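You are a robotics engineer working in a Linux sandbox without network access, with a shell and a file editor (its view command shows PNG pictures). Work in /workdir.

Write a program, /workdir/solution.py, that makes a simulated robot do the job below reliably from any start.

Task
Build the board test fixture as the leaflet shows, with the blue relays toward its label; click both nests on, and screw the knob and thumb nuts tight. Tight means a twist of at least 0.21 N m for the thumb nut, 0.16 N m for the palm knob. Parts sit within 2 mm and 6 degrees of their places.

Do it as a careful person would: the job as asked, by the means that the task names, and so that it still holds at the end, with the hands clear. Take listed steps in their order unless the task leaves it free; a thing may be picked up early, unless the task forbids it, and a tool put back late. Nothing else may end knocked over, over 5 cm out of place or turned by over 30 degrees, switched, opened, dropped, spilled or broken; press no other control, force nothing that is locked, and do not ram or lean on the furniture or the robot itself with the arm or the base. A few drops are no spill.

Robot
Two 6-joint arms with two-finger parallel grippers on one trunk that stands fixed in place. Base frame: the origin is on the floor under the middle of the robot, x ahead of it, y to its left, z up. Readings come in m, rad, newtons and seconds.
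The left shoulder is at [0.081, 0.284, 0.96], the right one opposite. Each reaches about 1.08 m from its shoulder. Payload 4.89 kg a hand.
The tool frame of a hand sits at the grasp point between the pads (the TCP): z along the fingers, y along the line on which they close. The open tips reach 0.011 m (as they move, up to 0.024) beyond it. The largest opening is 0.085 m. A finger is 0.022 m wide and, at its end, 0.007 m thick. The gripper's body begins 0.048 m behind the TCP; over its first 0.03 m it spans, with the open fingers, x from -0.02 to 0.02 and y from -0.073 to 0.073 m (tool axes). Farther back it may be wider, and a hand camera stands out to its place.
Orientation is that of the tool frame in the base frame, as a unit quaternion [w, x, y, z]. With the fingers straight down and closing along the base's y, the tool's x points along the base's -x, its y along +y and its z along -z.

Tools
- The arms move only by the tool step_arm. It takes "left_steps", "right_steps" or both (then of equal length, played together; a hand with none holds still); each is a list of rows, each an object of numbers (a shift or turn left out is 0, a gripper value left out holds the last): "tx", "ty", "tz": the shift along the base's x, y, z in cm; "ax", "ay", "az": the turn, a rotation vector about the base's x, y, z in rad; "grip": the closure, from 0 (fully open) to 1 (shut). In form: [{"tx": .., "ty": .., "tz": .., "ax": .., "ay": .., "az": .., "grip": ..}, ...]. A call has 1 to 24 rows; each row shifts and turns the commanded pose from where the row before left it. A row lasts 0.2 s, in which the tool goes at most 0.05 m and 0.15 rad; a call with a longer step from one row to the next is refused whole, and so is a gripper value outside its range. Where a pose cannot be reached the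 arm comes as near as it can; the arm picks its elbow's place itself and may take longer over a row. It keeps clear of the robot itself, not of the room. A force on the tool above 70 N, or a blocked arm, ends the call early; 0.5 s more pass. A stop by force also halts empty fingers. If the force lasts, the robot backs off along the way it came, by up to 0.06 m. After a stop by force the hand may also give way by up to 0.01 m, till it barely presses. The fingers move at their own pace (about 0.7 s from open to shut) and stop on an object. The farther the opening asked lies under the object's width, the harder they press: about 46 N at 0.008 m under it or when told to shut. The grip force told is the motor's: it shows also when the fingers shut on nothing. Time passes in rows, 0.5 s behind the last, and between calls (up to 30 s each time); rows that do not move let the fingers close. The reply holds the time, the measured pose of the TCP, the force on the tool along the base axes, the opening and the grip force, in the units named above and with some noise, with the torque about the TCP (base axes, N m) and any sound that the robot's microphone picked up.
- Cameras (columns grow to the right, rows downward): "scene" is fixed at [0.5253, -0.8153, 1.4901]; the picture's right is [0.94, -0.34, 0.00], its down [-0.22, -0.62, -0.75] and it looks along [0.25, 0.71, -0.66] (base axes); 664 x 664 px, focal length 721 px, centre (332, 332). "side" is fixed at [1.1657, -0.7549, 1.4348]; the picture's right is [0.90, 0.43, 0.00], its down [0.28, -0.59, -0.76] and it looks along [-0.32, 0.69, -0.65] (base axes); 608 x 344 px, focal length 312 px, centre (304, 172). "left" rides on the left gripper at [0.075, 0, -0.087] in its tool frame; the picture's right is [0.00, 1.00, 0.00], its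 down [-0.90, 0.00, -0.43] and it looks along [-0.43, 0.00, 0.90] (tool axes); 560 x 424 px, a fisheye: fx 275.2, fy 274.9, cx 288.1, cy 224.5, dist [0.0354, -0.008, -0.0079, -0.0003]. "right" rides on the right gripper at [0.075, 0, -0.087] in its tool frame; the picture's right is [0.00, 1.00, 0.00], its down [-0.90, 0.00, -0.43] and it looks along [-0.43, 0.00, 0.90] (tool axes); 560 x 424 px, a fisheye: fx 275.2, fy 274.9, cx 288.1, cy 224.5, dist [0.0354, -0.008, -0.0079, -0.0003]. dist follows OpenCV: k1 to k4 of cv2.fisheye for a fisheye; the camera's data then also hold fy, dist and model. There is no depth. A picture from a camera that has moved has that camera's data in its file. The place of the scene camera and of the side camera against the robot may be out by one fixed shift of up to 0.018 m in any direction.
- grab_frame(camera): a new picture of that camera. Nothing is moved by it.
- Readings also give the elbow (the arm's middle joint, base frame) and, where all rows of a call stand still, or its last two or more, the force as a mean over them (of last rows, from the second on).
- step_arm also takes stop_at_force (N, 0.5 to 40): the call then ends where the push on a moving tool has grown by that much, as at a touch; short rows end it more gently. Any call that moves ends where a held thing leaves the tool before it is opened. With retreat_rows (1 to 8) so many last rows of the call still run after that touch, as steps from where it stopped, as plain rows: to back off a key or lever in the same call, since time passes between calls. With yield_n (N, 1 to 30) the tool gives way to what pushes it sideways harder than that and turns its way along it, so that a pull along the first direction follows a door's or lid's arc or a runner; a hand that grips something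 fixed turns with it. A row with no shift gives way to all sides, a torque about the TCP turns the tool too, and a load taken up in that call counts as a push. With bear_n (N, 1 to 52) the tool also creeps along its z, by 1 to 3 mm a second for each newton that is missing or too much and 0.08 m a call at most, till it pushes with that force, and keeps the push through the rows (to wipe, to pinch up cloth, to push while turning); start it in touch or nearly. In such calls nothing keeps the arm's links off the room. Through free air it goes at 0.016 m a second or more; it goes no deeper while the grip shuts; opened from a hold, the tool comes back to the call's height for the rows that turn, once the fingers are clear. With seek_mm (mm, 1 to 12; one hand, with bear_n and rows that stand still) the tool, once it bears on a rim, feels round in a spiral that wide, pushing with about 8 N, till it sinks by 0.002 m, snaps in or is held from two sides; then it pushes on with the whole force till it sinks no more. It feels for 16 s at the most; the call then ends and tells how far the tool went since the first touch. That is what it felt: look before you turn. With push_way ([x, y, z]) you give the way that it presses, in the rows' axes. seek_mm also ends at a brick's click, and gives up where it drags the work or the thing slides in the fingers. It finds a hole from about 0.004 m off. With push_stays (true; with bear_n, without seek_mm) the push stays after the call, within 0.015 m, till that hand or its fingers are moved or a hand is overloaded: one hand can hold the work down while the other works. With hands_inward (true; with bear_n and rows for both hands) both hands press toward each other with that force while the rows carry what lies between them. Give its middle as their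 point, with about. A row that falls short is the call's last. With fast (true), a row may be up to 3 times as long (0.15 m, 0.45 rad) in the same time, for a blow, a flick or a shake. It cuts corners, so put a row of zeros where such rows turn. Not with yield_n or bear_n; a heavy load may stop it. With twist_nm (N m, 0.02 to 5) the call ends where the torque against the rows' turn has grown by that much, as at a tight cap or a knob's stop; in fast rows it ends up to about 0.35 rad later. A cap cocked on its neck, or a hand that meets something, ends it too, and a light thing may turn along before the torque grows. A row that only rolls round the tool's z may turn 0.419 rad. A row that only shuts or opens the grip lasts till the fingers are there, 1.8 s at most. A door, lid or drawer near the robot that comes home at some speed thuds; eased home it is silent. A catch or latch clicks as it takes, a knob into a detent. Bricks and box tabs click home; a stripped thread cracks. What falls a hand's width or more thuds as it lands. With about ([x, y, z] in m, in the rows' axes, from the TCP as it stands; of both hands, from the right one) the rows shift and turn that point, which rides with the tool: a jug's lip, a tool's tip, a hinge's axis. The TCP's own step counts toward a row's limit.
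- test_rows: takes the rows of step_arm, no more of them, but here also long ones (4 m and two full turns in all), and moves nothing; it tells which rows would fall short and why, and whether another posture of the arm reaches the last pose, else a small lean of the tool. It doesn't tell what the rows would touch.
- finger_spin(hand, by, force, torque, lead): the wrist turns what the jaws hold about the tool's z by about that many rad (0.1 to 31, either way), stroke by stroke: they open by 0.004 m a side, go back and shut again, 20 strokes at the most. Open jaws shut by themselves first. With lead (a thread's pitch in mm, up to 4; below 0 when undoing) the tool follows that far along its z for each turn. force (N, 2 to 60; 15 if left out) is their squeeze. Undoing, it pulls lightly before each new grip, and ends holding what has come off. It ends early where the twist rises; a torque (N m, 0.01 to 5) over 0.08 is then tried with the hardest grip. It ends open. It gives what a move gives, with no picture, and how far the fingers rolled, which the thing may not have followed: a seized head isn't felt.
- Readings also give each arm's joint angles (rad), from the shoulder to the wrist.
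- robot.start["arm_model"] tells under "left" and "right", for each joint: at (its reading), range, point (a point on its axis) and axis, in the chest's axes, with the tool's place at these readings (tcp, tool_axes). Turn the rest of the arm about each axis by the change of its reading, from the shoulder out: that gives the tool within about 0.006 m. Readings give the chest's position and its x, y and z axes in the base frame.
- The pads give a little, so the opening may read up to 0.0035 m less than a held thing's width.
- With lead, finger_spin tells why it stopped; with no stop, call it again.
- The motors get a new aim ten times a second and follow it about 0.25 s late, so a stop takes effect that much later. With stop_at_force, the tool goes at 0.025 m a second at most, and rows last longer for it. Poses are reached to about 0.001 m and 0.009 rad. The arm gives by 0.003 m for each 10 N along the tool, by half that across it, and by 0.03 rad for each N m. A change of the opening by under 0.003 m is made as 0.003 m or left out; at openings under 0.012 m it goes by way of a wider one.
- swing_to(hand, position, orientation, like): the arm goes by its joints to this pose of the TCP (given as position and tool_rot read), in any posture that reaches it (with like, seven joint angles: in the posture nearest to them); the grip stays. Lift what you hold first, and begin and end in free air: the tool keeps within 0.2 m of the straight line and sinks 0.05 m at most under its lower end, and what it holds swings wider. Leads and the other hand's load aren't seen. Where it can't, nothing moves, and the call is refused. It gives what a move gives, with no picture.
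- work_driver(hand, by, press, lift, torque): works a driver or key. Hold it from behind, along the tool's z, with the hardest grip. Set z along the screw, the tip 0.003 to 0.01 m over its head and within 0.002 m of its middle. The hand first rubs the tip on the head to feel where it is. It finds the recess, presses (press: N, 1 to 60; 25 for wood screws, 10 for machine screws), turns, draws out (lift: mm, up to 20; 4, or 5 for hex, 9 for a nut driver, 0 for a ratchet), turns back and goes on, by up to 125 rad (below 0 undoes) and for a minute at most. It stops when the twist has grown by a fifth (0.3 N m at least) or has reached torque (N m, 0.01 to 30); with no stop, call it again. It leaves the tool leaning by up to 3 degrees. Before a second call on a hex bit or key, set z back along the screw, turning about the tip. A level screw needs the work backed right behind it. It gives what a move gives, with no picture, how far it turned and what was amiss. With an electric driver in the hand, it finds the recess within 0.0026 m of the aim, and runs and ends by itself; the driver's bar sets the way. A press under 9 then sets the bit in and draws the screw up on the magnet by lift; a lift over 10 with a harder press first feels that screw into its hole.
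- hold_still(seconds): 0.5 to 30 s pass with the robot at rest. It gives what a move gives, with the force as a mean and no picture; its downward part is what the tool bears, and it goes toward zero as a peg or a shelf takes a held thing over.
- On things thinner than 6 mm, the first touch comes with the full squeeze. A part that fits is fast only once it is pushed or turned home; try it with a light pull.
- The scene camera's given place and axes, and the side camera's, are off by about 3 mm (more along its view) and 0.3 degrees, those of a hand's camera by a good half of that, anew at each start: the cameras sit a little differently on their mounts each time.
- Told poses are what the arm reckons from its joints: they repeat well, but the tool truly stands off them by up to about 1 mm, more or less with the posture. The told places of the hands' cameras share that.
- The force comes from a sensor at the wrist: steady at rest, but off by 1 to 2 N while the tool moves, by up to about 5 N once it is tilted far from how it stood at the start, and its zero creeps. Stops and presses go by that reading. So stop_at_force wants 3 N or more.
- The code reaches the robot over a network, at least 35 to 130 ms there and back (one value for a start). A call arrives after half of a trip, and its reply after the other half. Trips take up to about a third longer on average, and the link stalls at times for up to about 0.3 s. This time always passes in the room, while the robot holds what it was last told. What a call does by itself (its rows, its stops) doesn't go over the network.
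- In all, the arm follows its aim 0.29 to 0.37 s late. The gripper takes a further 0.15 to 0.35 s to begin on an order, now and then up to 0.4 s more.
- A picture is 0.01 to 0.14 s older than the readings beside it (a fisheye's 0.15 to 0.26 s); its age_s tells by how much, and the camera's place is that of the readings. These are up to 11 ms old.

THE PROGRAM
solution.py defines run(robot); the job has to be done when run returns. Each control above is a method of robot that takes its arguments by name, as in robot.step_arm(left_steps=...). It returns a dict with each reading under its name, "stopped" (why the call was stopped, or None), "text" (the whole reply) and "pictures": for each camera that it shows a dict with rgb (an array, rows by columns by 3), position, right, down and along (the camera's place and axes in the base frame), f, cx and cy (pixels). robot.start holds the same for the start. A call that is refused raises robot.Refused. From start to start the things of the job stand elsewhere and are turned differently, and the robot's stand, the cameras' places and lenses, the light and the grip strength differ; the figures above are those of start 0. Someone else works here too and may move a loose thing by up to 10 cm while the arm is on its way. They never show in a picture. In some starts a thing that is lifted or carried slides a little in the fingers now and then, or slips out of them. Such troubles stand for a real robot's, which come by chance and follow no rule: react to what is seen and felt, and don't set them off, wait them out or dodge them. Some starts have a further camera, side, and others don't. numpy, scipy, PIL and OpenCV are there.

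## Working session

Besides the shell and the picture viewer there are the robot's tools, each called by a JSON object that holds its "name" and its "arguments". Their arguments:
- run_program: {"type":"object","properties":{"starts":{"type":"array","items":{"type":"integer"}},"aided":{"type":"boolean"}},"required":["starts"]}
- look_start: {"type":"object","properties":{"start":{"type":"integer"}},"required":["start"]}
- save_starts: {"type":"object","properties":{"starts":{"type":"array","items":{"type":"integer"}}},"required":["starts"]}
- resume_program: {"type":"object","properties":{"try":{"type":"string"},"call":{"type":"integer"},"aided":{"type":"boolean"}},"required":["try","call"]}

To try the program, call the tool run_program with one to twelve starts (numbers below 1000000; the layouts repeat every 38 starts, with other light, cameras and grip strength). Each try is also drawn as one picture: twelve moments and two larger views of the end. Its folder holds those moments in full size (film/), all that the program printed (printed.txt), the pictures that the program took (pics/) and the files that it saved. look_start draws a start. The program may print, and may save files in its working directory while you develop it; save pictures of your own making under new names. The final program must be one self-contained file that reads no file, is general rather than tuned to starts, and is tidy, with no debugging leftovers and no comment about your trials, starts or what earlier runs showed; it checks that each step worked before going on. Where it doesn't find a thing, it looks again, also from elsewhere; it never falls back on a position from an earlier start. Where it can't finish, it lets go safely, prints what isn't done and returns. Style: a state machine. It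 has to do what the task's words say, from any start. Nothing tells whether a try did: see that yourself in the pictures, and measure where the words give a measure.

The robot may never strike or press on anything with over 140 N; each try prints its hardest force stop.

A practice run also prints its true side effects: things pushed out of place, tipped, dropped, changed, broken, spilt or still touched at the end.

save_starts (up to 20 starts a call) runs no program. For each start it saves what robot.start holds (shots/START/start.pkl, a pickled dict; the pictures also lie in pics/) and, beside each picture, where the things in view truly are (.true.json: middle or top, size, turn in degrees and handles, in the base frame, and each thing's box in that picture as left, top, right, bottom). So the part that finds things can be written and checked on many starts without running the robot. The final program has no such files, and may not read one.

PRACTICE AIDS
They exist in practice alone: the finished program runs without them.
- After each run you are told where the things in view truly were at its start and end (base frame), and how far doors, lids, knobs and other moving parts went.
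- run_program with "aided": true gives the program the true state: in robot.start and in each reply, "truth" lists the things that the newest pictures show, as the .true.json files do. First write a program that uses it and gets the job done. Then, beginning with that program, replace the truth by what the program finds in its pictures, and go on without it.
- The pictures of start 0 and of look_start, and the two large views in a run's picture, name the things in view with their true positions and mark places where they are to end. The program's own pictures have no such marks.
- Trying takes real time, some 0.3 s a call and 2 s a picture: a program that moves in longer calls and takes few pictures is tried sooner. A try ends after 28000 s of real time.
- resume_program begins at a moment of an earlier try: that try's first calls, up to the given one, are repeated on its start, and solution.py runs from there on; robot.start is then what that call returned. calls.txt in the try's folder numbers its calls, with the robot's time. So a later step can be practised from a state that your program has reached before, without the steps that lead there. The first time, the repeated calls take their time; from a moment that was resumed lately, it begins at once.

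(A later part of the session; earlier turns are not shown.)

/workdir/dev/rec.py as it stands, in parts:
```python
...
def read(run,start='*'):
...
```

```bash
cd /workdir && cat dev/harness.py && cat solution.py && wc -l src/*.py
```

```text
"""Logs states; used by dev solution.py and for offline replay."""
import lib,time,traceback
from lib import *
from rec import Rec,read
def lean(t): return np.arccos(np.clip(-t[2,2],-1,1))/DEG
def short(p): return f"{p.hand[0]} c{total_cost(p):.1f} lean{lean(p.pick):.0f}/{lean(p.goal.pose@inverse(p.hold)):.0f} g{(p.opening-p.grip.width)*500:.0f}/{(p.release-p.grip.width)*500:.0f}{' RELAY' if p.goal.seat is None else ''}" if p else 'NONE'
def r1(v): return np.round(v,1).tolist()
OPT={}
STATES='find_bench survey choose search study drag grasp carry insert push_home release set_down press_on screw check tighten recover withdraw'.split()
def snap(J,R,name):
    W=J.world;A=J.arms;P=J.plan
    th=lambda t:t and (t.kind.name,t.pose,t.score,t.sharpness)
    d=dict(n=R.n,state=name,leaflet=W.leaflet,cartons=[b[0].solids[0].rings for b in W.scenery[1:]],things=[th(t) for t in W.things],fitted=[(k.name,p) for k,p in W.fitted],
      part=th(J.part),kind=J.kind and J.kind.name,plan=P and (P.hand,P.grip.__dict__,P.hold,P.pick,P.cost,P.opening,P.goal.__dict__,P.release),
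      arms={k:v for k,v in A.__dict__.items() if k not in('robot','reading','told_mounts')},tm={h:[np.median(v,0)]*5 if v else [] for h,v in A.told_mounts.items()},
      job={k:v for k,v in J.__dict__.items() if k not in('arms','world','kind','part','plan','views') and not callable(v)},views=[getattr(v,'n',0) for v in J.views])
    with open('snaps.pkl','ab') as f: pickle.dump(d,f)
def snaps(run,start):
    from rec import folder
    f=open(folder(run,start)+'/snaps.pkl','rb');L=[]
    while True:
        try: L.append(pickle.load(f))
        except EOFError: return L
def restore(J,d):
    W=J.world;K={k.name:k for k in KINDS.values()};W.leaflet=d['leaflet']
    W.scenery=[(LEAFLET,W.leaflet)]+[(Shape([Solid(r/MM,'card')]),W.leaflet) for r in d['cartons']]
    W.things=[Thing(K[t[0]],*t[1:]) for t in d['things']]
    if d['fitted']:
        had=W.base
        if not had: W.things.append(Thing(FIXTURE,frame(),1,1))
        W.fitted=[(K[k],p) for k,p in d['fitted']];W.add_to_fixture(*W.fitted.pop())
        if not had: W.things.pop()
    J.kind=K.get(d['kind']);t=d['part']
    J.part=t and next((x for x in W.things if np.array_equal(x.pose,t[1])),Thing(K[t[0]],*t[1:]))
    if d['plan']:
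        p=d['plan'];g=Grip.__new__(Grip);g.__dict__=p[1];J.plan=Plan(p[0],g,*p[2:6],Goal(**p[6]),p[7])
    J.arms.__dict__.update(d['arms']);J.arms.told_mounts=d['tm'];J.__dict__.update(d['job'])
def at_call(run,start,n,state=None,out=sys.stdout):
    """A Job as it stood at the last state that began at or before call n, on the recorded replies."""
    d=[d for d in snaps(run,start) if d['n']<=n and state in(None,d['state'])][-1]
    R=Replay(run,start,9999);J=make(R,out);restore(J,d);R.n=d['n']
    J.arms.reading=[r for c,k,r in R.L[:R.n+1] if c!='grab_frame'][-1]
    def view(i,load=()):
        keep=R.n,J.arms.reading;R.n=i-1;J.arms.reading=[r for c,k,r in R.L[:i] if c!='grab_frame'][-1]
        v=J.arms.look(R.L[i][1]['camera'],load);R.n,J.arms.reading=keep;return v
    J.view=view;J.pics=lambda a,b:[i for i in range(a,min(b+1,len(R.L))) if R.L[i][0]=='grab_frame']
    J.views=[view(i) for i in d['views'][-3:] if i];J.state=d['state']
    return J
def make(R,out):
    J=Job(R);t0=time.process_time();T0=time.time()
    def log(*a): print(f'[{R.n}]',*a,file=out,flush=True)
    J.log=log
    def wrap(name):
        f=getattr(J,name)
        def g():
            J.state=name
            if isinstance(R,Rec): snap(J,R,name)
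            try: n=f()
            except Setback as e: log(name,'SETBACK',e,(J.arms.reading['stopped'] or '')[:90]);raise
            x=''
            if name=='survey': x=[(t.kind.name.split()[-1],round(float(t.score),2)) for t in J.world.things if t.score<CERTAIN],len(J.world.things),J.world.leaflet[:2,3]
            if name=='study': x=f'{J.kind.name} {r1(J.part.middle*1e3)} up{J.part.pose[2,2]:.2f} s{J.part.score:.2f} {short(J.plan) if n.__name__=="grasp" else ""} cpu{time.process_time()-t0:.0f} t{J.arms.reading["time"]:.0f} real{(time.time()-T0)/60:.0f}'
            if name=='check': log('  check',match.last)
            if name=='choose' and J.kind and J.kind.name==OPT.get('stop'): n=J.withdraw
            if name=='study' and OPT.get('quick') and J.kind.twist: lib.THREAD_PITCH=.012;J.turn_tight=lambda k,s:J.arms.jaws(J.hand,.04)
            if name=='choose' and OPT.get('quick') and not J.kind: n=J.withdraw
            if name in('insert','push_home'): x=f'h{J.height_over_goal()*1e3:.1f} clicks{J.arms.clicks}'
            if x or name in('search','recover','set_down','press_on','drag','withdraw'): log(name,'>',n and n.__name__,x)
            return n
        g.__name__=name;setattr(J,name,g)
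    for s in STATES:
        if hasattr(J,s): wrap(s)
    def after(obj,name,fn):
        f=getattr(obj,name)
        def g(*a,**k):
            b=J.world.base and J.world.base.pose
            r=f(*a,**k);fn(r,b,*a,**k);return r
        setattr(obj,name,g)
    after(J,'track_base',lambda r,b,*a:log('  base',r and r1(mm(gap(b,r.pose))),match.last))
    after(J.arms,'bear',lambda r,b,h,f,**k:log('  SEEK' if k else '  bear',f,J.plan and r1(mm(gap(J.over_goal(0),J.arms.tool(h)))),J.arms.reading.get('heard')))
    after(J,'lower',lambda r,b,*a:log('  lower',bool(r),J.plan and r1(mm(gap(J.over_goal(0),J.arms.tool(J.hand))))))
    after(J,'inspect',lambda r,b,*a:J.state=='check' and log('  RECHECK',r and (round(r.score,2),r1(mm(gap(J.world.base.pose@J.seat,r.pose))))))
    after(J,'turn_tight',lambda r,b,k,s:log('  tight',k.name,f'lean{lean(s[0]):.0f} n{len(s)} t{J.arms.reading["time"]:.0f} real{(time.time()-T0)/60:.0f}'))
    after(J.arms,'call',lambda r,b,*a,**k:(J.arms.reading.get('heard') not in(None,'snap') and log('  HEARD',J.arms.reading.get('heard')),[log('  SHORT',J.state,v) for x,v in J.arms.reading.items() if 'out of reach' in x]))
    after(J.arms,'look',lambda r,*a:setattr(r,'n',R.n))
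    if not hasattr(lib,'_sih'): lib._sih=lib.seen_in_hand
    lib.seen_in_hand=lib._sih
    after(lib,'seen_in_hand',lambda r,b,k,h,v,o:log('  hold',r1(mm(gap(h,r))),round(match(k.shape,v.tool@r,[v],o),2)))
    return J
def run(robot):
    J=make(Rec(robot),open('log.txt','w'))
    if 'resume' in OPT:
        run,start,n=OPT['resume'];d=[d for d in snaps(run,start) if d['n']==n][0];restore(J,d);J.find_bench=getattr(J,d['state']);J.setbacks=0
    if 'drop' in OPT: sabotage(J,np.random.default_rng(int(robot.start['left_position'][0]*1e4)))
    J.run()
def sabotage(J,rng):
    """Dev only: opens the jaws somewhere on a carry, to practise picking dropped parts up."""
    play=J.arms.play;seen={}
    def f(paths,**k):
        key=len(J.world.fitted);h=J.hand
        if J.state=='carry' and J.holding:
            if key not in seen: seen[key]=rng.random()<OPT['drop'].get(J.kind.name,OPT['drop'].get('*',0))
            P=paths[h];far=np.linalg.norm((P[-1]-J.arms.aim[h])[:2,3])
            if seen[key] and far>.015 and (rng.random()<.75 or np.linalg.norm((P[-1]-J.over_goal(0))[:2,3])<.005):
                seen[key]=False;play({h:P[:rng.integers(1,len(P)-1)]},**k);J.log('  DROP',J.kind.name)
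                J.arms.jaws(h,J.plan.grip.width+.008);return J.arms.jaws(h,J.plan.grip.width-.01)
        return play(paths,**k)
    J.arms.play=f
class End(BaseException): pass
class Replay:
    class Refused(Exception): pass
    def __init__(s,run,start,upto): s.L=read(run,start);s.start=s.L[0][2];s.n=0;s.upto=min(upto,len(s.L)-1)
    def __getattr__(s,name):
        def call(**k):
            if s.n>=s.upto: raise End
            s.n+=1
            if s.L[s.n][0]!=name: print('diverged at',s.n);raise End
            return s.L[s.n][2]
        return call
def replay(run,start,upto,out=None):
    J=make(Replay(run,start,upto),out or open('/dev/null','w'))
    try: J.run()
    except End: pass
    return J
import os, sys
sys.path.insert(0, '/workdir/dev')
from harness import run, OPT
if int(os.getcwd().split('start')[-1]) in (47, 49, 50, 51):
    OPT['drop'] = {'*': 0.7}
  234 src/a_geometry.py
   40 src/b1_hand.py
   39 src/b2_parts.py
   99 src/b3_kinds.py
  266 src/c_view.py
  299 src/d_world.py
  144 src/e_arms.py
   90 src/f_space.py
  234 src/g_plan.py
  466 src/h_job.py
 1911 total
```

```bash
cd /workdir && python3 - <<'E'
s=open('dev/harness.py').read()
s=s.replace("if k not in('robot','reading','told_mounts')}","if k not in('robot','reading','told_mounts') and not callable(v)}")
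open('dev/harness.py','w').write(s)
E
cat dev/rec.py dev/lib.py dev/lg.py dev/ed.py; cat src/h_job.py
```

```text
import pickle,time,glob,os,cv2
def slim(r): return {**r,'pictures':{c:{k:v for k,v in p.items() if k!='rgb'} for c,p in (r.get('pictures') or {}).items()}}
class Rec:
    """Wraps the robot and records every call and reply."""
    def __init__(s,robot): s._r=robot;s.start=robot.start;s.Refused=robot.Refused;s.f=open('rec.pkl','wb');s.n=0;pickle.dump(('start',{},slim(robot.start)),s.f)
    def __getattr__(s,name):
        def call(**k):
            r=getattr(s._r,name)(**k);s.n+=1;pickle.dump((name,k,slim(r)),s.f);s.f.flush();return r
        return call
class Pic(dict):
    def __missing__(s,k): return cv2.imread(s['file'])[...,::-1].copy()
def folder(run,start='*'): return glob.glob(f'/workdir/runs/{int(run):03d}_start{start}')[0]
def read(run,start='*'):
    d=folder(run,start);f=open(d+'/rec.pkl','rb');L=[]
    files=iter(sorted([x for x in glob.glob(d+'/pics/*.png') if '/000_' not in x],key=lambda x:int(os.path.basename(x).split('_')[0])))
    while True:
        try: n,k,r=pickle.load(f)
        except Exception: return L
        if n=='grab_frame':
            c=k['camera']
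            if 'rgb' not in r['pictures'][c]: r['pictures'][c]=Pic(r['pictures'][c],file=next(files,None))
        L.append((n,k,r))
import glob,pickle,json,time,sys
for _f in sorted(glob.glob('/workdir/src/*.py')): exec(compile(open(_f).read(),_f,'exec'))
np.set_printoptions(precision=2,suppress=True,linewidth=170)
def told(p): return frame(Rotation.from_matrix(np.c_[p['right'],p['down'],p['along']]).as_matrix(),p['position'])
def truth(i):
    T={}
    for c in ['scene','left','right','side']:
        for t in json.load(open(f'/workdir/shots/{i%38}/pics/000_{c}.true.json'))['things']: T[(t['name'],tuple(t['centre']))]=t
    return list(T.values())
def overlay(view,bodies,size=420,others=None,pad=8,box=None,hand=True,text=''):
    pts=[]
    for k,(s,p) in enumerate(bodies):
        idx,pa,w=seen_edges(view,s,p,(others if others is not None else bodies[:k]+bodies[k+1:]))
        pts.append(np.c_[view.project(apply(p,s.points[idx])),w])
    pts=np.vstack(pts) if pts else np.zeros((0,3))
    if box is None:
        c=np.clip(view.project(apply(bodies[0][1],bodies[0][0].corners)),0,view.size)
        lo,hi=c.min(0)-pad,c.max(0)+pad;m=(lo+hi)/2;r=(hi-lo).max()/2;box=(*(m-r),*(m+r))
    sc=size/(box[2]-box[0])
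    im=cv2.warpAffine(view.rgb,np.array([[sc,0,-sc*box[0]],[0,sc,-sc*box[1]]]),(size,int(round(sc*(box[3]-box[1])))),flags=cv2.INTER_CUBIC)
    for x,y,w in pts: cv2.circle(im,(int((x-box[0])*sc*8),int((y-box[1])*sc*8)),8 if sc>1.5 else 4,(255,0,255) if w==1 else (0,255,255),-1,cv2.LINE_AA,3)
    cv2.putText(im,text,(4,14),0,.45,(255,255,0),1)
    return im
def save(ims,cols=4,f='/workdir/v/a.png'):
    ims=list(ims);H=max(i.shape[0] for i in ims);W=max(i.shape[1] for i in ims)
    ims=[np.pad(i,((0,H-i.shape[0]),(0,W-i.shape[1]),(0,0))) for i in ims]
    while len(ims)%cols: ims.append(ims[0]*0)
    cv2.imwrite(f,np.vstack([np.hstack(ims[i:i+cols]) for i in range(0,len(ims),cols)])[...,::-1])
def pics(run,start='*'):
    from rec import read
    out=[];last=None
    for i,(n,k,r) in enumerate(read(run,start)):
        if n=='grab_frame': h=k['camera'];out.append((i,h,r['pictures'][h],last))
        else: last=r
    return out
def mounts(P):
    M={}
    for h in HANDS:
        O=[]
        for i,g,p,r in [x for x in P if x[1]==h and x[3][h+'_gripper_width']>.084][:5]:
            v=View(h,p,told(p)@inverse(MOUNT),MOUNT,r[h+'_gripper_width'])
            O.append((inverse(v.tool)@fit(*v.riders[0],[v],leeway((3,3,3),(.01,.01,.01)),6*MM))[:3,3])
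        M[h]=shift(-np.median(O,0))@MOUNT if O else MOUNT
    return M
def views(run,start='*',sel=None):
    P=pics(run,start);M=mounts(P);V=[]
    C={h:np.median([View(h,p,told(p)@inverse(MOUNT),MOUNT,r[h+'_gripper_width']).cast for i,g,p,r in [x for x in P if x[1]==h][:8]]or[np.ones(3)],0) for h in HANDS}
    for i,h,p,r in P:
        if sel is None or i in sel:
            v=View(h,p,told(p)@inverse(MOUNT),M[h],r[h+'_gripper_width'],C[h]);v.n=i;v.hand=h;V.append(v)
    return V
def at(x,y,yaw,z=BENCH): return shift((x,y,z))@turn(Z*yaw*DEG)
def mm(g): return np.r_[g[:3]*1e3,g[3:]/DEG]
"""Condensed log: only what is unusual."""
import sys,glob,re,ast
for a in sys.argv[1:]:
  run,st=(a.split(':')+['*'])[:2]
  for d in sorted(glob.glob(f'/workdir/runs/{int(run):03d}_start{st}')):
    n=int(d.split('start')[-1]);print('==',n,'layout',n%38);L=open(d+'/log.txt').read().splitlines();cur=None;out=[]
    for l in L:
        show=True;v=re.findall(r'\[(-?\d+\.\d+(?:, -?\d+\.\d+){5})\]',l);v=v and [abs(float(x)) for x in v[0].split(',')]
        if 'study > grasp' in l:
            cur=l;show=float(re.search(r' c(\d+\.\d)',l)[1])>4 or 'RELAY' in l or 'up1.00' not in l or float(re.search(r' s(\d\.\d+)',l)[1])<.68
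        elif '  hold' in l: show=max(v[:3])>1.5 or max(v[3:])>3
        elif '  base' in l: show=not v or max(v[:3])>2.2 or v[5]>1
        elif '  lower' in l: show='False' in l
        elif 'insert >' in l or 'push_home >' in l or '  bear' in l or '  check' in l or 'recover >' in l: show=False
        elif 'survey' in l: show='([], 21' not in l
        if show:
            if cur and cur!=l: out.append(cur)
            cur=None;out.append(l)
    last=[l for l in L if 'real' in l][-1:]
    out=[re.sub(r' cpu\d+ t\d+ real\d+|study > |np.float64|stopped in row|; the commanded.*','',l)[:140] for l in out]
    print('\n'.join(out if len(out)<26 else out[:20]+['...']+out[-4:]),'|',last and last[0][-24:])
import glob
def sub(a,b,n=1):
    fs=[f for f in sorted(glob.glob('/workdir/src/*.py')) if a in open(f).read()]
    c=sum(open(f).read().count(a) for f in fs)
    if c!=n: print('!!! COUNT',c,repr(a[:70]));return
    for f in fs: s=open(f).read();open(f,'w').write(s.replace(a,b))
def fn(name,new):
    """Replaces a function or method by name."""
    import ast
    hits=[]
    for f in sorted(glob.glob('/workdir/src/*.py')):
        s=open(f).read();T=ast.parse(s)
        for top in T.body:
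            for n in [top]+(top.body if isinstance(top,ast.ClassDef) else []):
                if isinstance(n,(ast.FunctionDef,ast.ClassDef)) and name in(n.name,f'{top.name}.{n.name}'): hits.append((f,s,n))
    if len(hits)!=1: print('!!! HITS',len(hits),name);return
    f,s,n=hits[0];L=s.split('\n');a=min([n.lineno]+[d.lineno for d in n.decorator_list])-1
    L[a:n.end_lineno+(0 if new else 1 if n.col_offset else 2)]=new.strip('\n').split('\n') if new else []
    open(f,'w').write('\n'.join(L))


# ---------------------------------------------------------------- the job

# Where the hands first look for the leaflet: x, y and heading of the left hand, then of the right.
LOOKOUTS = (((0.5, 0.28, 0), (0.55, -0.5, -0.3)), ((0.66, 0.17, -0.3), (0.7, -0.2, 0)),
            ((0.6, 0.25, 0.4), (0.62, -0.38, -0.7)), ((0.5, 0.1, 0), (0.45, -0.3, -0.2)))
CLOSE_UPS = ((0.025, 0.04, 0.085), (0.025, -0.04, 0.085))
MOST_SETBACKS = 14
THREAD_PITCH = 1.1 * MM
TWIST_RESERVE = 0.17


class Setback(Exception):
    """A step did not work as planned."""


class Job:
    """A state machine: each state does one step, checks it, and returns the next state."""

    def __init__(self, robot):
        self.arms, self.world = Arms(robot), World()
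        self.hand = self.kind = self.part = self.plan = self.seat = None
        self.holding = self.finished = False
        self.free_thread = 0
        self.views, self.shunned, self.unsearched, self.setbacks = [], [], [], 0

    def run(self):
        state = self.find_bench
        while state:
            try:
                state = state()
            except (Setback, self.arms.robot.Refused) as trouble:
                print(f"{state.__name__}: {trouble}")
                self.setbacks += 1
                state = self.recover if self.setbacks < MOST_SETBACKS + 3 else None
        missing = [kind.name for kind in STEPS for _ in self.world.free_seats(kind)]
        print("The fixture is built." if self.finished else "Not done: " + ", ".join([*missing, "tightening the nuts"]))

    # ------------------------------------------------------------ states: finding

    def find_bench(self):
        for lookout in LOOKOUTS:
            self.arms.play({hand: self.arms.path(hand, [tool_pose((x, y, 1.06), heading) @ turn(-0.4 * Y)] * 3)
                            for hand, (x, y, heading) in zip(HANDS, lookout)})
            self.views += [self.arms.look(hand) for hand in HANDS]
            if len(self.views) > 2:
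                self.world.leaflet = find_leaflet(self.views)
                if match(LEAFLET, self.world.leaflet, self.views) > 0.38:
                    return self.survey
        return None

    def survey(self):
        world = self.world
        for spot in self.bench_spots(5, 2):
            self.views += self.peek(spot, (0.02, 0, 0.21))
        views = [self.arms.develop(view.hand, view.picture, view.tool, view.width) for view in self.views]
        world.leaflet = fit(LEAFLET, world.leaflet, views, LEVEL, 15 * MM)
        world.scenery = [(LEAFLET, world.leaflet), *find_cartons(views, world.leaflet)]
        world.update(views, KINDS.values())
        return self.choose

    def choose(self):
        kind = next((kind for kind in STEPS if self.world.free_seats(kind)), None)
        if kind is not self.kind:
            self.kind, self.part, self.shunned, self.unsearched, self.setbacks = kind, None, [], [], 0
        if self.setbacks >= MOST_SETBACKS:
            return self.withdraw
        if not self.world.base or kind and not self.world.all(kind):
            return self.search
        if not kind:
            return self.tighten
        self.part = max(self.world.all(kind), key=lambda part: min(part.score, CERTAIN) - 0.1 * self.failures(part))
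        return self.study

    def search(self):
        """Looks round where the missing thing last was, then over all the bench, then again from lower down."""
        if not self.unsearched:
            last = self.part.middle if self.part else self.bench_spots(1, 1)[0]
            wide = sorted(self.bench_spots(5, 2), key=lambda spot: np.linalg.norm(spot - last))
            self.unsearched = [*((last, (0.03, side, 0.16)) for side in (0.07, -0.07)), (last, (0.1, 0, 0.14)),
                               *((spot, (0.05, 0.03, 0.19)) for spot in wide),
                               *((spot, (0.03, 0, 0.11)) for spot in self.bench_spots(9, 4))]
        views = []
        while self.unsearched:
            views = views[-2:] + self.peek(*self.unsearched.pop(0), earlier=views[-2:])
            self.world.update(views, [self.kind] * (not self.holding))
            if self.world.base and (self.holding or not self.kind or self.world.all(self.kind)):
                return self.carry if self.holding else self.choose
        self.setbacks += MOST_SETBACKS // 2
        raise Setback("nothing found")

    def study(self):
        """Looks closely at the chosen part and its neighbours, and plans how to move it."""
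        world, spot = self.world, self.part.middle
        draft = plan_move(world, self.part, self.shunned)
        world.things.remove(self.part)
        part = self.inspect(spot, [draft.hand] if draft else HANDS)
        if not part:
            self.setbacks += 0.5
            return self.choose
        self.part, seat = part, world.seat_under(part)
        if seat is not None:
            return self.fasten(seat, 0)
        self.plan = plan_move(world, part, self.shunned) or plan_move(world, part, self.shunned, to_seat=False)
        return self.grasp if self.plan and self.failures(part) % 3 < 2 else self.drag

    # ------------------------------------------------------------ states: moving a part

    def grasp(self):
        plan, part, arms = self.plan, self.part, self.arms
        shape, others = part.kind.shape, self.world.bodies(part)
        self.shunned.append(plan.pick)
        arms.jaws(plan.hand, plan.opening)
        self.travel(plan.hand, raised(plan.pick, 0.035))
        views, own = [*self.views, self.look()], part.pose[:3, :3]
        spin = 0.01 if part.kind.symmetry == ROUND else 3
        pose = fit(shape, part.pose, views, leeway((2, 2, 1), (0.3, 0.3, spin), own), 3 * MM, others)
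        pose = fit(shape, pose, views[-1:], leeway((0.4, 0.4, 0.05), (0.01, 0.01, 0.01)), 2 * MM, others)
        if match(shape, pose, views[-1:], others) < 0.4 * part.score:
            raise Setback(f"the {part.kind.name} has moved")
        pick = pose @ inverse(part.pose) @ plan.pick
        self.go(raised(pick, 0.03), pick, stride=0.01, stop_at_force=6)
        self.expect_at(pick, 2.5 * MM)
        arms.jaws(plan.hand, plan.grip.width - 10 * MM)
        if abs(arms.width(plan.hand) - plan.grip.width) > 3.5 * MM:
            raise Setback(f"the fingers missed the {part.kind.name}")
        plan.hold = shift((inverse(arms.tool(plan.hand)) @ pick)[:3, 3] * (1, 0, 1)) @ plan.hold
        self.world.things.remove(part)
        self.holding = True
        if self.go(raised(arms.aim[plan.hand], 0.03), stride=0.01, stop_at_force=12):
            self.holding = False
            raise Setback(f"the {part.kind.name} is stuck")
        return self.carry if plan.goal.seat is not None else self.set_down

    def drag(self):
        """Draws a part that cannot be gripped toward the open, under the tips of the shut fingers."""
        hand, *course = plan_drag(self.world, self.part, self.shunned)
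        self.shunned.append(course[0] if hand else shift(self.part.middle))
        if not hand:
            raise Setback(f"no way to get at the {self.kind.name}")
        tool, way = course
        self.arms.jaws(hand, 0)
        self.travel(hand, raised(tool, 8 * MM))
        self.lower(2 * MM, 4)
        pressed = raised(self.arms.tool(hand), -1.8 * MM)
        self.go(shift(0.05 * way) @ pressed, shift(way) @ pressed, stride=5 * MM, stop_at_force=16)
        self.rise()
        self.part.pose = shift(way / 2) @ self.part.pose
        self.setbacks += 0.5
        return self.choose

    def carry(self):
        """Brings the part beside its seat, to see the fixture as it now stands, and then over it."""
        world, kind = self.world, self.kind
        if not world.base:
            return self.search
        if not self.aim_at(seat_goals(world, kind)):
            return self.set_down
        hover = self.over_goal((kind.lead_in + 15) * MM)
        inward = np.sign(hover[:3, 1] @ (ARM_AXIS[self.hand] - hover[:3, 3])) or 1
        self.cross(self.hand, hover @ shift(Y * inward * (0.7 * kind.shape.radius + 0.015)))
        self.views = [self.look()]
        if not self.track_base(self.views, 7 * MM):
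            return self.search
        self.travel(self.hand, self.over_goal((kind.lead_in + 5) * MM))
        self.views.append(self.look())
        return self.insert if self.track_base(self.views, 2.5 * MM) else self.search

    def insert(self):
        """Lowers the part onto its seat, and feels for the seat if it stops too high."""
        kind, rest = self.kind, self.kind.rest * MM
        highest = max(rest, min(place_lifts(Space(self.world), self.plan, self.plan.goal))) + 2.2 * MM
        self.go(self.over_goal((kind.lead_in + 2) * MM))
        for _ in range(3):
            met = self.lower(self.height_over_goal() - rest, 5 if kind.twist else 8)
            if not met or self.height_over_goal() < rest / 2 - 2.6 * MM:
                raise Setback(f"the {kind.name} met no seat")
            if self.height_over_goal() < highest:
                return self.push_home if kind.clicks else self.release
            self.arms.bear(self.hand, 12, seek_mm=3.5)
            self.expect_held()
        raise Setback(f"the {kind.name} does not go in")

    def push_home(self):
        for force in (18, 28, 36):
            if not self.has_clicked():
                self.arms.bear(self.hand, force)
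        return self.release

    def release(self):
        height = self.height_over_goal()
        self.let_go(Z)
        self.world.things.append(self.part)
        return self.fasten(self.plan.goal.seat, height)

    def set_down(self):
        """Stands the held part on a free place of the bench."""
        part, near = self.part, self.plan.goal.pose[:3, 3]
        self.cross(self.hand, self.arms.aim[self.hand])
        self.look()
        if not self.aim_at(bench_goals(self.world, Space(self.world), part.kind, near)):
            raise Setback(f"no place for the {part.kind.name}")
        self.travel(self.hand, self.over_goal(10 * MM))
        self.lower(10 * MM, 4)
        self.let_go(-self.arms.aim[self.hand][:3, 2])
        part.pose = self.plan.goal.pose
        self.world.things.append(part)
        self.setbacks += 0.5
        return self.choose

    # ------------------------------------------------------------ states: fastening

    def fasten(self, seat, height):
        """Chooses the state that follows once a part stands at some height over its seat."""
        self.seat, self.free_thread = seat, height - 1.2 * MM
        self.part.pose = self.world.base.pose @ seat
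        if self.kind.clicks and not self.has_clicked():
            return self.press_on
        return self.screw if self.kind.twist else self.check

    def press_on(self):
        """Presses a nest's rim down with the finger tips until it clicks."""
        plan = plan_move(self.world, self.part, [])
        if not plan:
            raise Setback("no way to press on the nest")
        self.arms.jaws(plan.hand, plan.grip.width - 11 * MM)
        self.travel(plan.hand, raised(plan.pick, 0.025))
        self.lower(0.015, 8)
        for force in (25, 40, 52):
            self.arms.bear(self.hand, force)
            if self.has_clicked():
                self.rise()
                return self.check
        raise Setback("the nest does not click")

    def screw(self):
        """Spins a knob or nut down its free thread with a light grip; the nuts are tightened once both are on."""
        kind, angle = self.kind, 2 * np.pi * self.free_thread / THREAD_PITCH
        stroke = self.reach_for(kind, self.seat)
        pace = 3 if stroke[0, 2, 2] < -0.999 else 1
        while angle > 0.5:
            poses = stroke[:int(angle / STROKE_STEP) + 1:pace]
            self.pinch(kind, 2.5 * MM)
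            stopped = self.arms.play({self.hand: [*poses[1:], poses[-1]]}, fast=pace > 1, twist_nm=0.25)
            self.wind_back(kind, poses[:self.nearest(poses) + 1], fast=pace > 1)
            angle -= angle if stopped else (len(poses) - 1) * pace * STROKE_STEP
        if len(kind.places) == 1:
            self.turn_tight(kind, stroke)
        self.rise()
        return self.check

    def check(self):
        """Looks whether the part sits in its place."""
        world, kind, view = self.world, self.kind, self.look()
        place = world.base.pose @ self.seat
        seen = fit(kind.shape, place, [view], leeway((0.5, 0.5, 3), (1, 1, 5)), 3 * MM, world.bodies(self.part))
        world.things = [thing for thing in world.things if thing is not self.part]
        if match(kind.shape, seen, [view], world.bodies()) < 0.42 or np.linalg.norm(gap(place, seen)[:3]) > 1.6 * MM:
            found = self.inspect(self.part.middle, [self.hand])
            in_place = match(kind.shape, world.base.pose @ self.seat, self.views, world.bodies(found))
            if in_place < 0.3 or found and found.score > in_place + 0.1 and world.seat_under(found) is None:
                raise Setback(f"the {kind.name} is not in its place")
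            world.things = [thing for thing in world.things if thing is not found]
        world.add_to_fixture(kind, self.seat)
        self.part, self.unsearched = None, []
        return self.choose

    def tighten(self):
        """Tightens one nut, the other, and the first once more."""
        for kind, seat in self.world.fitted[-1:] + self.world.fitted[-2:]:
            self.turn_tight(kind, self.reach_for(kind, seat))
            self.rise()
        self.finished = True
        return self.withdraw

    # ------------------------------------------------------------ states: troubles and the end

    def recover(self):
        """Backs the hand off upward, with the part if it still has it."""
        if self.hand and not self.holding and self.arms.reading[self.hand + "_grasp_force"] > 5:
            self.arms.jaws(self.hand, self.arms.width(self.hand) + 8 * MM)
        if self.hand:
            self.cross(self.hand, raised(self.arms.aim[self.hand], 0.02))
        if not self.holding:
            return self.choose
        return self.carry if int(self.setbacks) % 3 and self.part.kind is self.kind else self.set_down

    def withdraw(self):
        self.cross(self.hand, PARKED[self.hand])
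        return None

    # ------------------------------------------------------------ moves

    def go(self, *goals, **options):
        stopped = self.arms.move(self.hand, *goals, **options)
        self.expect_held()
        return stopped

    def expect_held(self):
        """Notices a lost part and notes where to look for it."""
        slipped = "left the tool" in (self.arms.reading["stopped"] or "")
        if self.holding and (slipped or self.arms.width(self.hand) < self.plan.grip.width - 5 * MM):
            self.holding, self.unsearched = False, []
            self.part.pose = shift([*self.arms.tool(self.hand)[:2, 3], BENCH])
            self.shunned.pop()
            raise Setback(f"the {self.part.kind.name} slipped out")

    def expect_at(self, tool, tolerance=6 * MM):
        off = gap(tool, self.arms.tool(self.hand))
        if np.linalg.norm(off[:3]) > tolerance or np.linalg.norm(off[3:]) > 3 * DEG:
            raise Setback(f"the {self.hand} hand was held up")

    def cross(self, hand, goal):
        """Takes a hand over everything to above a pose, with the other hand out of its way."""
        if hand != self.hand and goal is not PARKED[hand]:
            self.cross(OTHER[hand], PARKED[OTHER[hand]])
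        self.hand = hand
        bodies = [(hand_shape(round(self.arms.width(hand), 2)), frame()), *self.load()]
        outline = np.vstack([apply(pose, cloud(shape, 0.02)) for shape, pose in bodies])
        route = Space(self.world).route(hand, self.arms.aim[hand], goal, outline)
        for leg in route[:1], route[1:]:
            if np.abs(gap(self.arms.aim[hand], leg[-1])).max() > 2 * MM:
                self.go(*leg)
                self.expect_at(leg[-1])

    def travel(self, hand, goal):
        self.cross(hand, goal)
        if np.abs(gap(self.arms.aim[hand], goal)[:3]).max() > MM:
            self.go(goal, stride=0.02, stop_at_force=8)
            self.expect_at(goal)

    def lower(self, distance, force):
        """Goes straight down, a little farther than needed, and tells whether the tool met something."""
        return self.go(raised(self.arms.aim[self.hand], -distance - 9 * MM), stride=3 * MM, stop_at_force=force)

    def rise(self, way=Z):
        self.go(within_reach(self.hand, shift(0.03 * way) @ self.arms.aim[self.hand]), stride=0.01)

    def let_go(self, way):
        self.arms.jaws(self.hand, self.plan.release)
        self.holding = False
        self.rise(way)

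    def aim_at(self, goals):
        """Chooses among goals for the part as it now lies in the hand."""
        plan = cheapest(Space(self.world), self.part.kind, [replace(self.plan, cost=0)], goals, in_hand=True)
        self.plan = plan or self.plan
        return plan

    def over_goal(self, height):
        goal = self.plan.goal
        if goal.seat is not None:
            goal.pose = self.world.base.pose @ goal.seat
        return raised(goal.pose, height) @ inverse(self.plan.hold)

    def height_over_goal(self):
        return self.arms.tool(self.hand)[2, 3] - self.over_goal(0)[2, 3]

    def has_clicked(self):
        return self.arms.clicks > sum(kind.clicks for kind, _ in self.world.fitted)

    # ------------------------------------------------------------ turning

    def reach_for(self, kind, seat):
        """Sets the open fingers round a knob or nut and returns the stroke with which they can turn it."""
        base = self.world.base.pose
        hand, stroke = plan_stroke(self.world, kind, seat)
        self.arms.jaws(hand, kind.grips[0].width + 9 * MM)
        self.travel(hand, raised(stroke[0], 0.03))
        if not self.track_base([self.look()], 3 * MM):
            raise Setback("the fixture has moved")
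        stroke = self.world.base.pose @ inverse(base) @ stroke
        self.go(raised(stroke[0], 0.025), stroke[0], stride=0.01, stop_at_force=6)
        self.expect_at(stroke[0], 2.5 * MM)
        return stroke

    def pinch(self, kind, squeeze):
        self.arms.jaws(self.hand, kind.grips[0].width - squeeze)
        if self.arms.width(self.hand) < kind.grips[0].width - 4 * MM:
            raise Setback(f"the fingers missed the {kind.name}")

    def wind_back(self, kind, poses, **options):
        self.arms.jaws(self.hand, kind.grips[0].width + 9 * MM)
        self.arms.play({self.hand: [*poses[-2::-1], poses[0]]}, **options)
        self.expect_at(poses[0], 2.5 * MM)

    def nearest(self, poses):
        """Which pose of a stroke the hand has got to, by the roll of its wrist."""
        roll = Posture(self.hand, self.arms.tool(self.hand)).roll
        return np.abs(Posture(self.hand, np.array(poses)).roll - roll).argmin()

    def turn_tight(self, kind, stroke):
        """Turns on, in small steps wherever the thread resists, until the wrist feels the twist at rest."""
        arms, hand, patience = self.arms, self.hand, 6
        fine = [nudged(a, gap(a, b) * share) for a, b in zip(stroke, stroke[1:]) for share in (0, 0.5)]
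        for _ in range(int(60 / (len(stroke) * STROKE_STEP)) + 1):
            idle, at = arms.torque(hand)[2], 0
            self.pinch(kind, 10 * MM)
            while at < len(fine) - 2:
                if patience:
                    stopped, at = arms.play({hand: [fine[at + 1]] * 2}), at + 1
                else:
                    run = fine[at + 2:at + 21:2]
                    stopped = arms.play({hand: run + run[-1:]}, twist_nm=0.15)
                    at = self.nearest(fine) if stopped else at + 2 * len(run)
                felt = arms.torque(hand)[2] - idle
                if felt >= kind.twist + TWIST_RESERVE:
                    arms.jaws(hand, kind.grips[0].width + 9 * MM)
                    return
                patience = 9 if stopped or abs(felt) > 0.2 else max(patience - 1, 0)
            self.wind_back(kind, stroke[:-1])
        raise Setback(f"the {kind.name} does not tighten")

    # ------------------------------------------------------------ looks

    def load(self):
        return [(self.part.kind.shape, self.plan.hold)] if self.holding else []

    def look(self):
        """Takes a picture, and sees in it how a held part lies in the fingers."""
        view = self.arms.look(self.hand, self.load())
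        if self.holding:
            self.plan.hold = seen_in_hand(self.part.kind, self.plan.hold, view, self.world.bodies())
        return view

    def peek(self, target, offset, hands=HANDS, earlier=()):
        """A list with the view of a target, or an empty one if no hand gets a view of it."""
        found = Space(self.world).viewpoint([self.hand] if self.holding else hands, target, offset, earlier)
        if not found:
            return []
        if not self.holding and self.arms.width(found[0]) < OPEN - MM:
            self.cross(found[0], self.arms.aim[found[0]])
            self.arms.jaws(found[0], OPEN)
        self.cross(*found)
        return [self.look()]

    def inspect(self, spot, hands):
        """Takes close-ups of a spot and returns the part of the current kind that is there, if any."""
        self.views = []
        for offset in CLOSE_UPS:
            self.views += self.peek(spot, offset, hands, self.views)
        self.world.update(self.views, [self.kind], spot)
        near = [part for part in self.world.all(self.kind) if np.linalg.norm(part.middle - spot) < 0.025]
        return min(near, key=lambda part: np.linalg.norm(part.middle - spot), default=None)

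    def track_base(self, views, search):
        """Refits the fixture; forgets it if it is no longer there."""
        base = self.world.base
        shape, others = base.kind.shape, self.world.bodies(base)
        base.pose = fit(shape, aligned(base.pose, Z, Z), views, leeway((5, 5, 1), (0.2, 0.2, 2)), search, others)
        if match(shape, base.pose, views, others) < 0.4:
            self.world.things.remove(base)
        return self.world.base

    def bench_spots(self, columns, rows):
        """Points that cover the bench, in a zigzag from left to right."""
        across, back = (np.arange(columns) + 0.5) / columns * 1.1 - 0.55, (np.arange(rows) + 0.5) / rows * 0.48 - 0.46
        return [apply(self.world.leaflet, np.array([x, y, 0])) for k, x in enumerate(across) for y in back[::(-1) ** k]]

    def failures(self, part):
        return sum(np.linalg.norm((pick[:3, 3] - part.middle)[:2]) < 0.015 for pick in self.shunned)


def run(robot):
    Job(robot).run()
```

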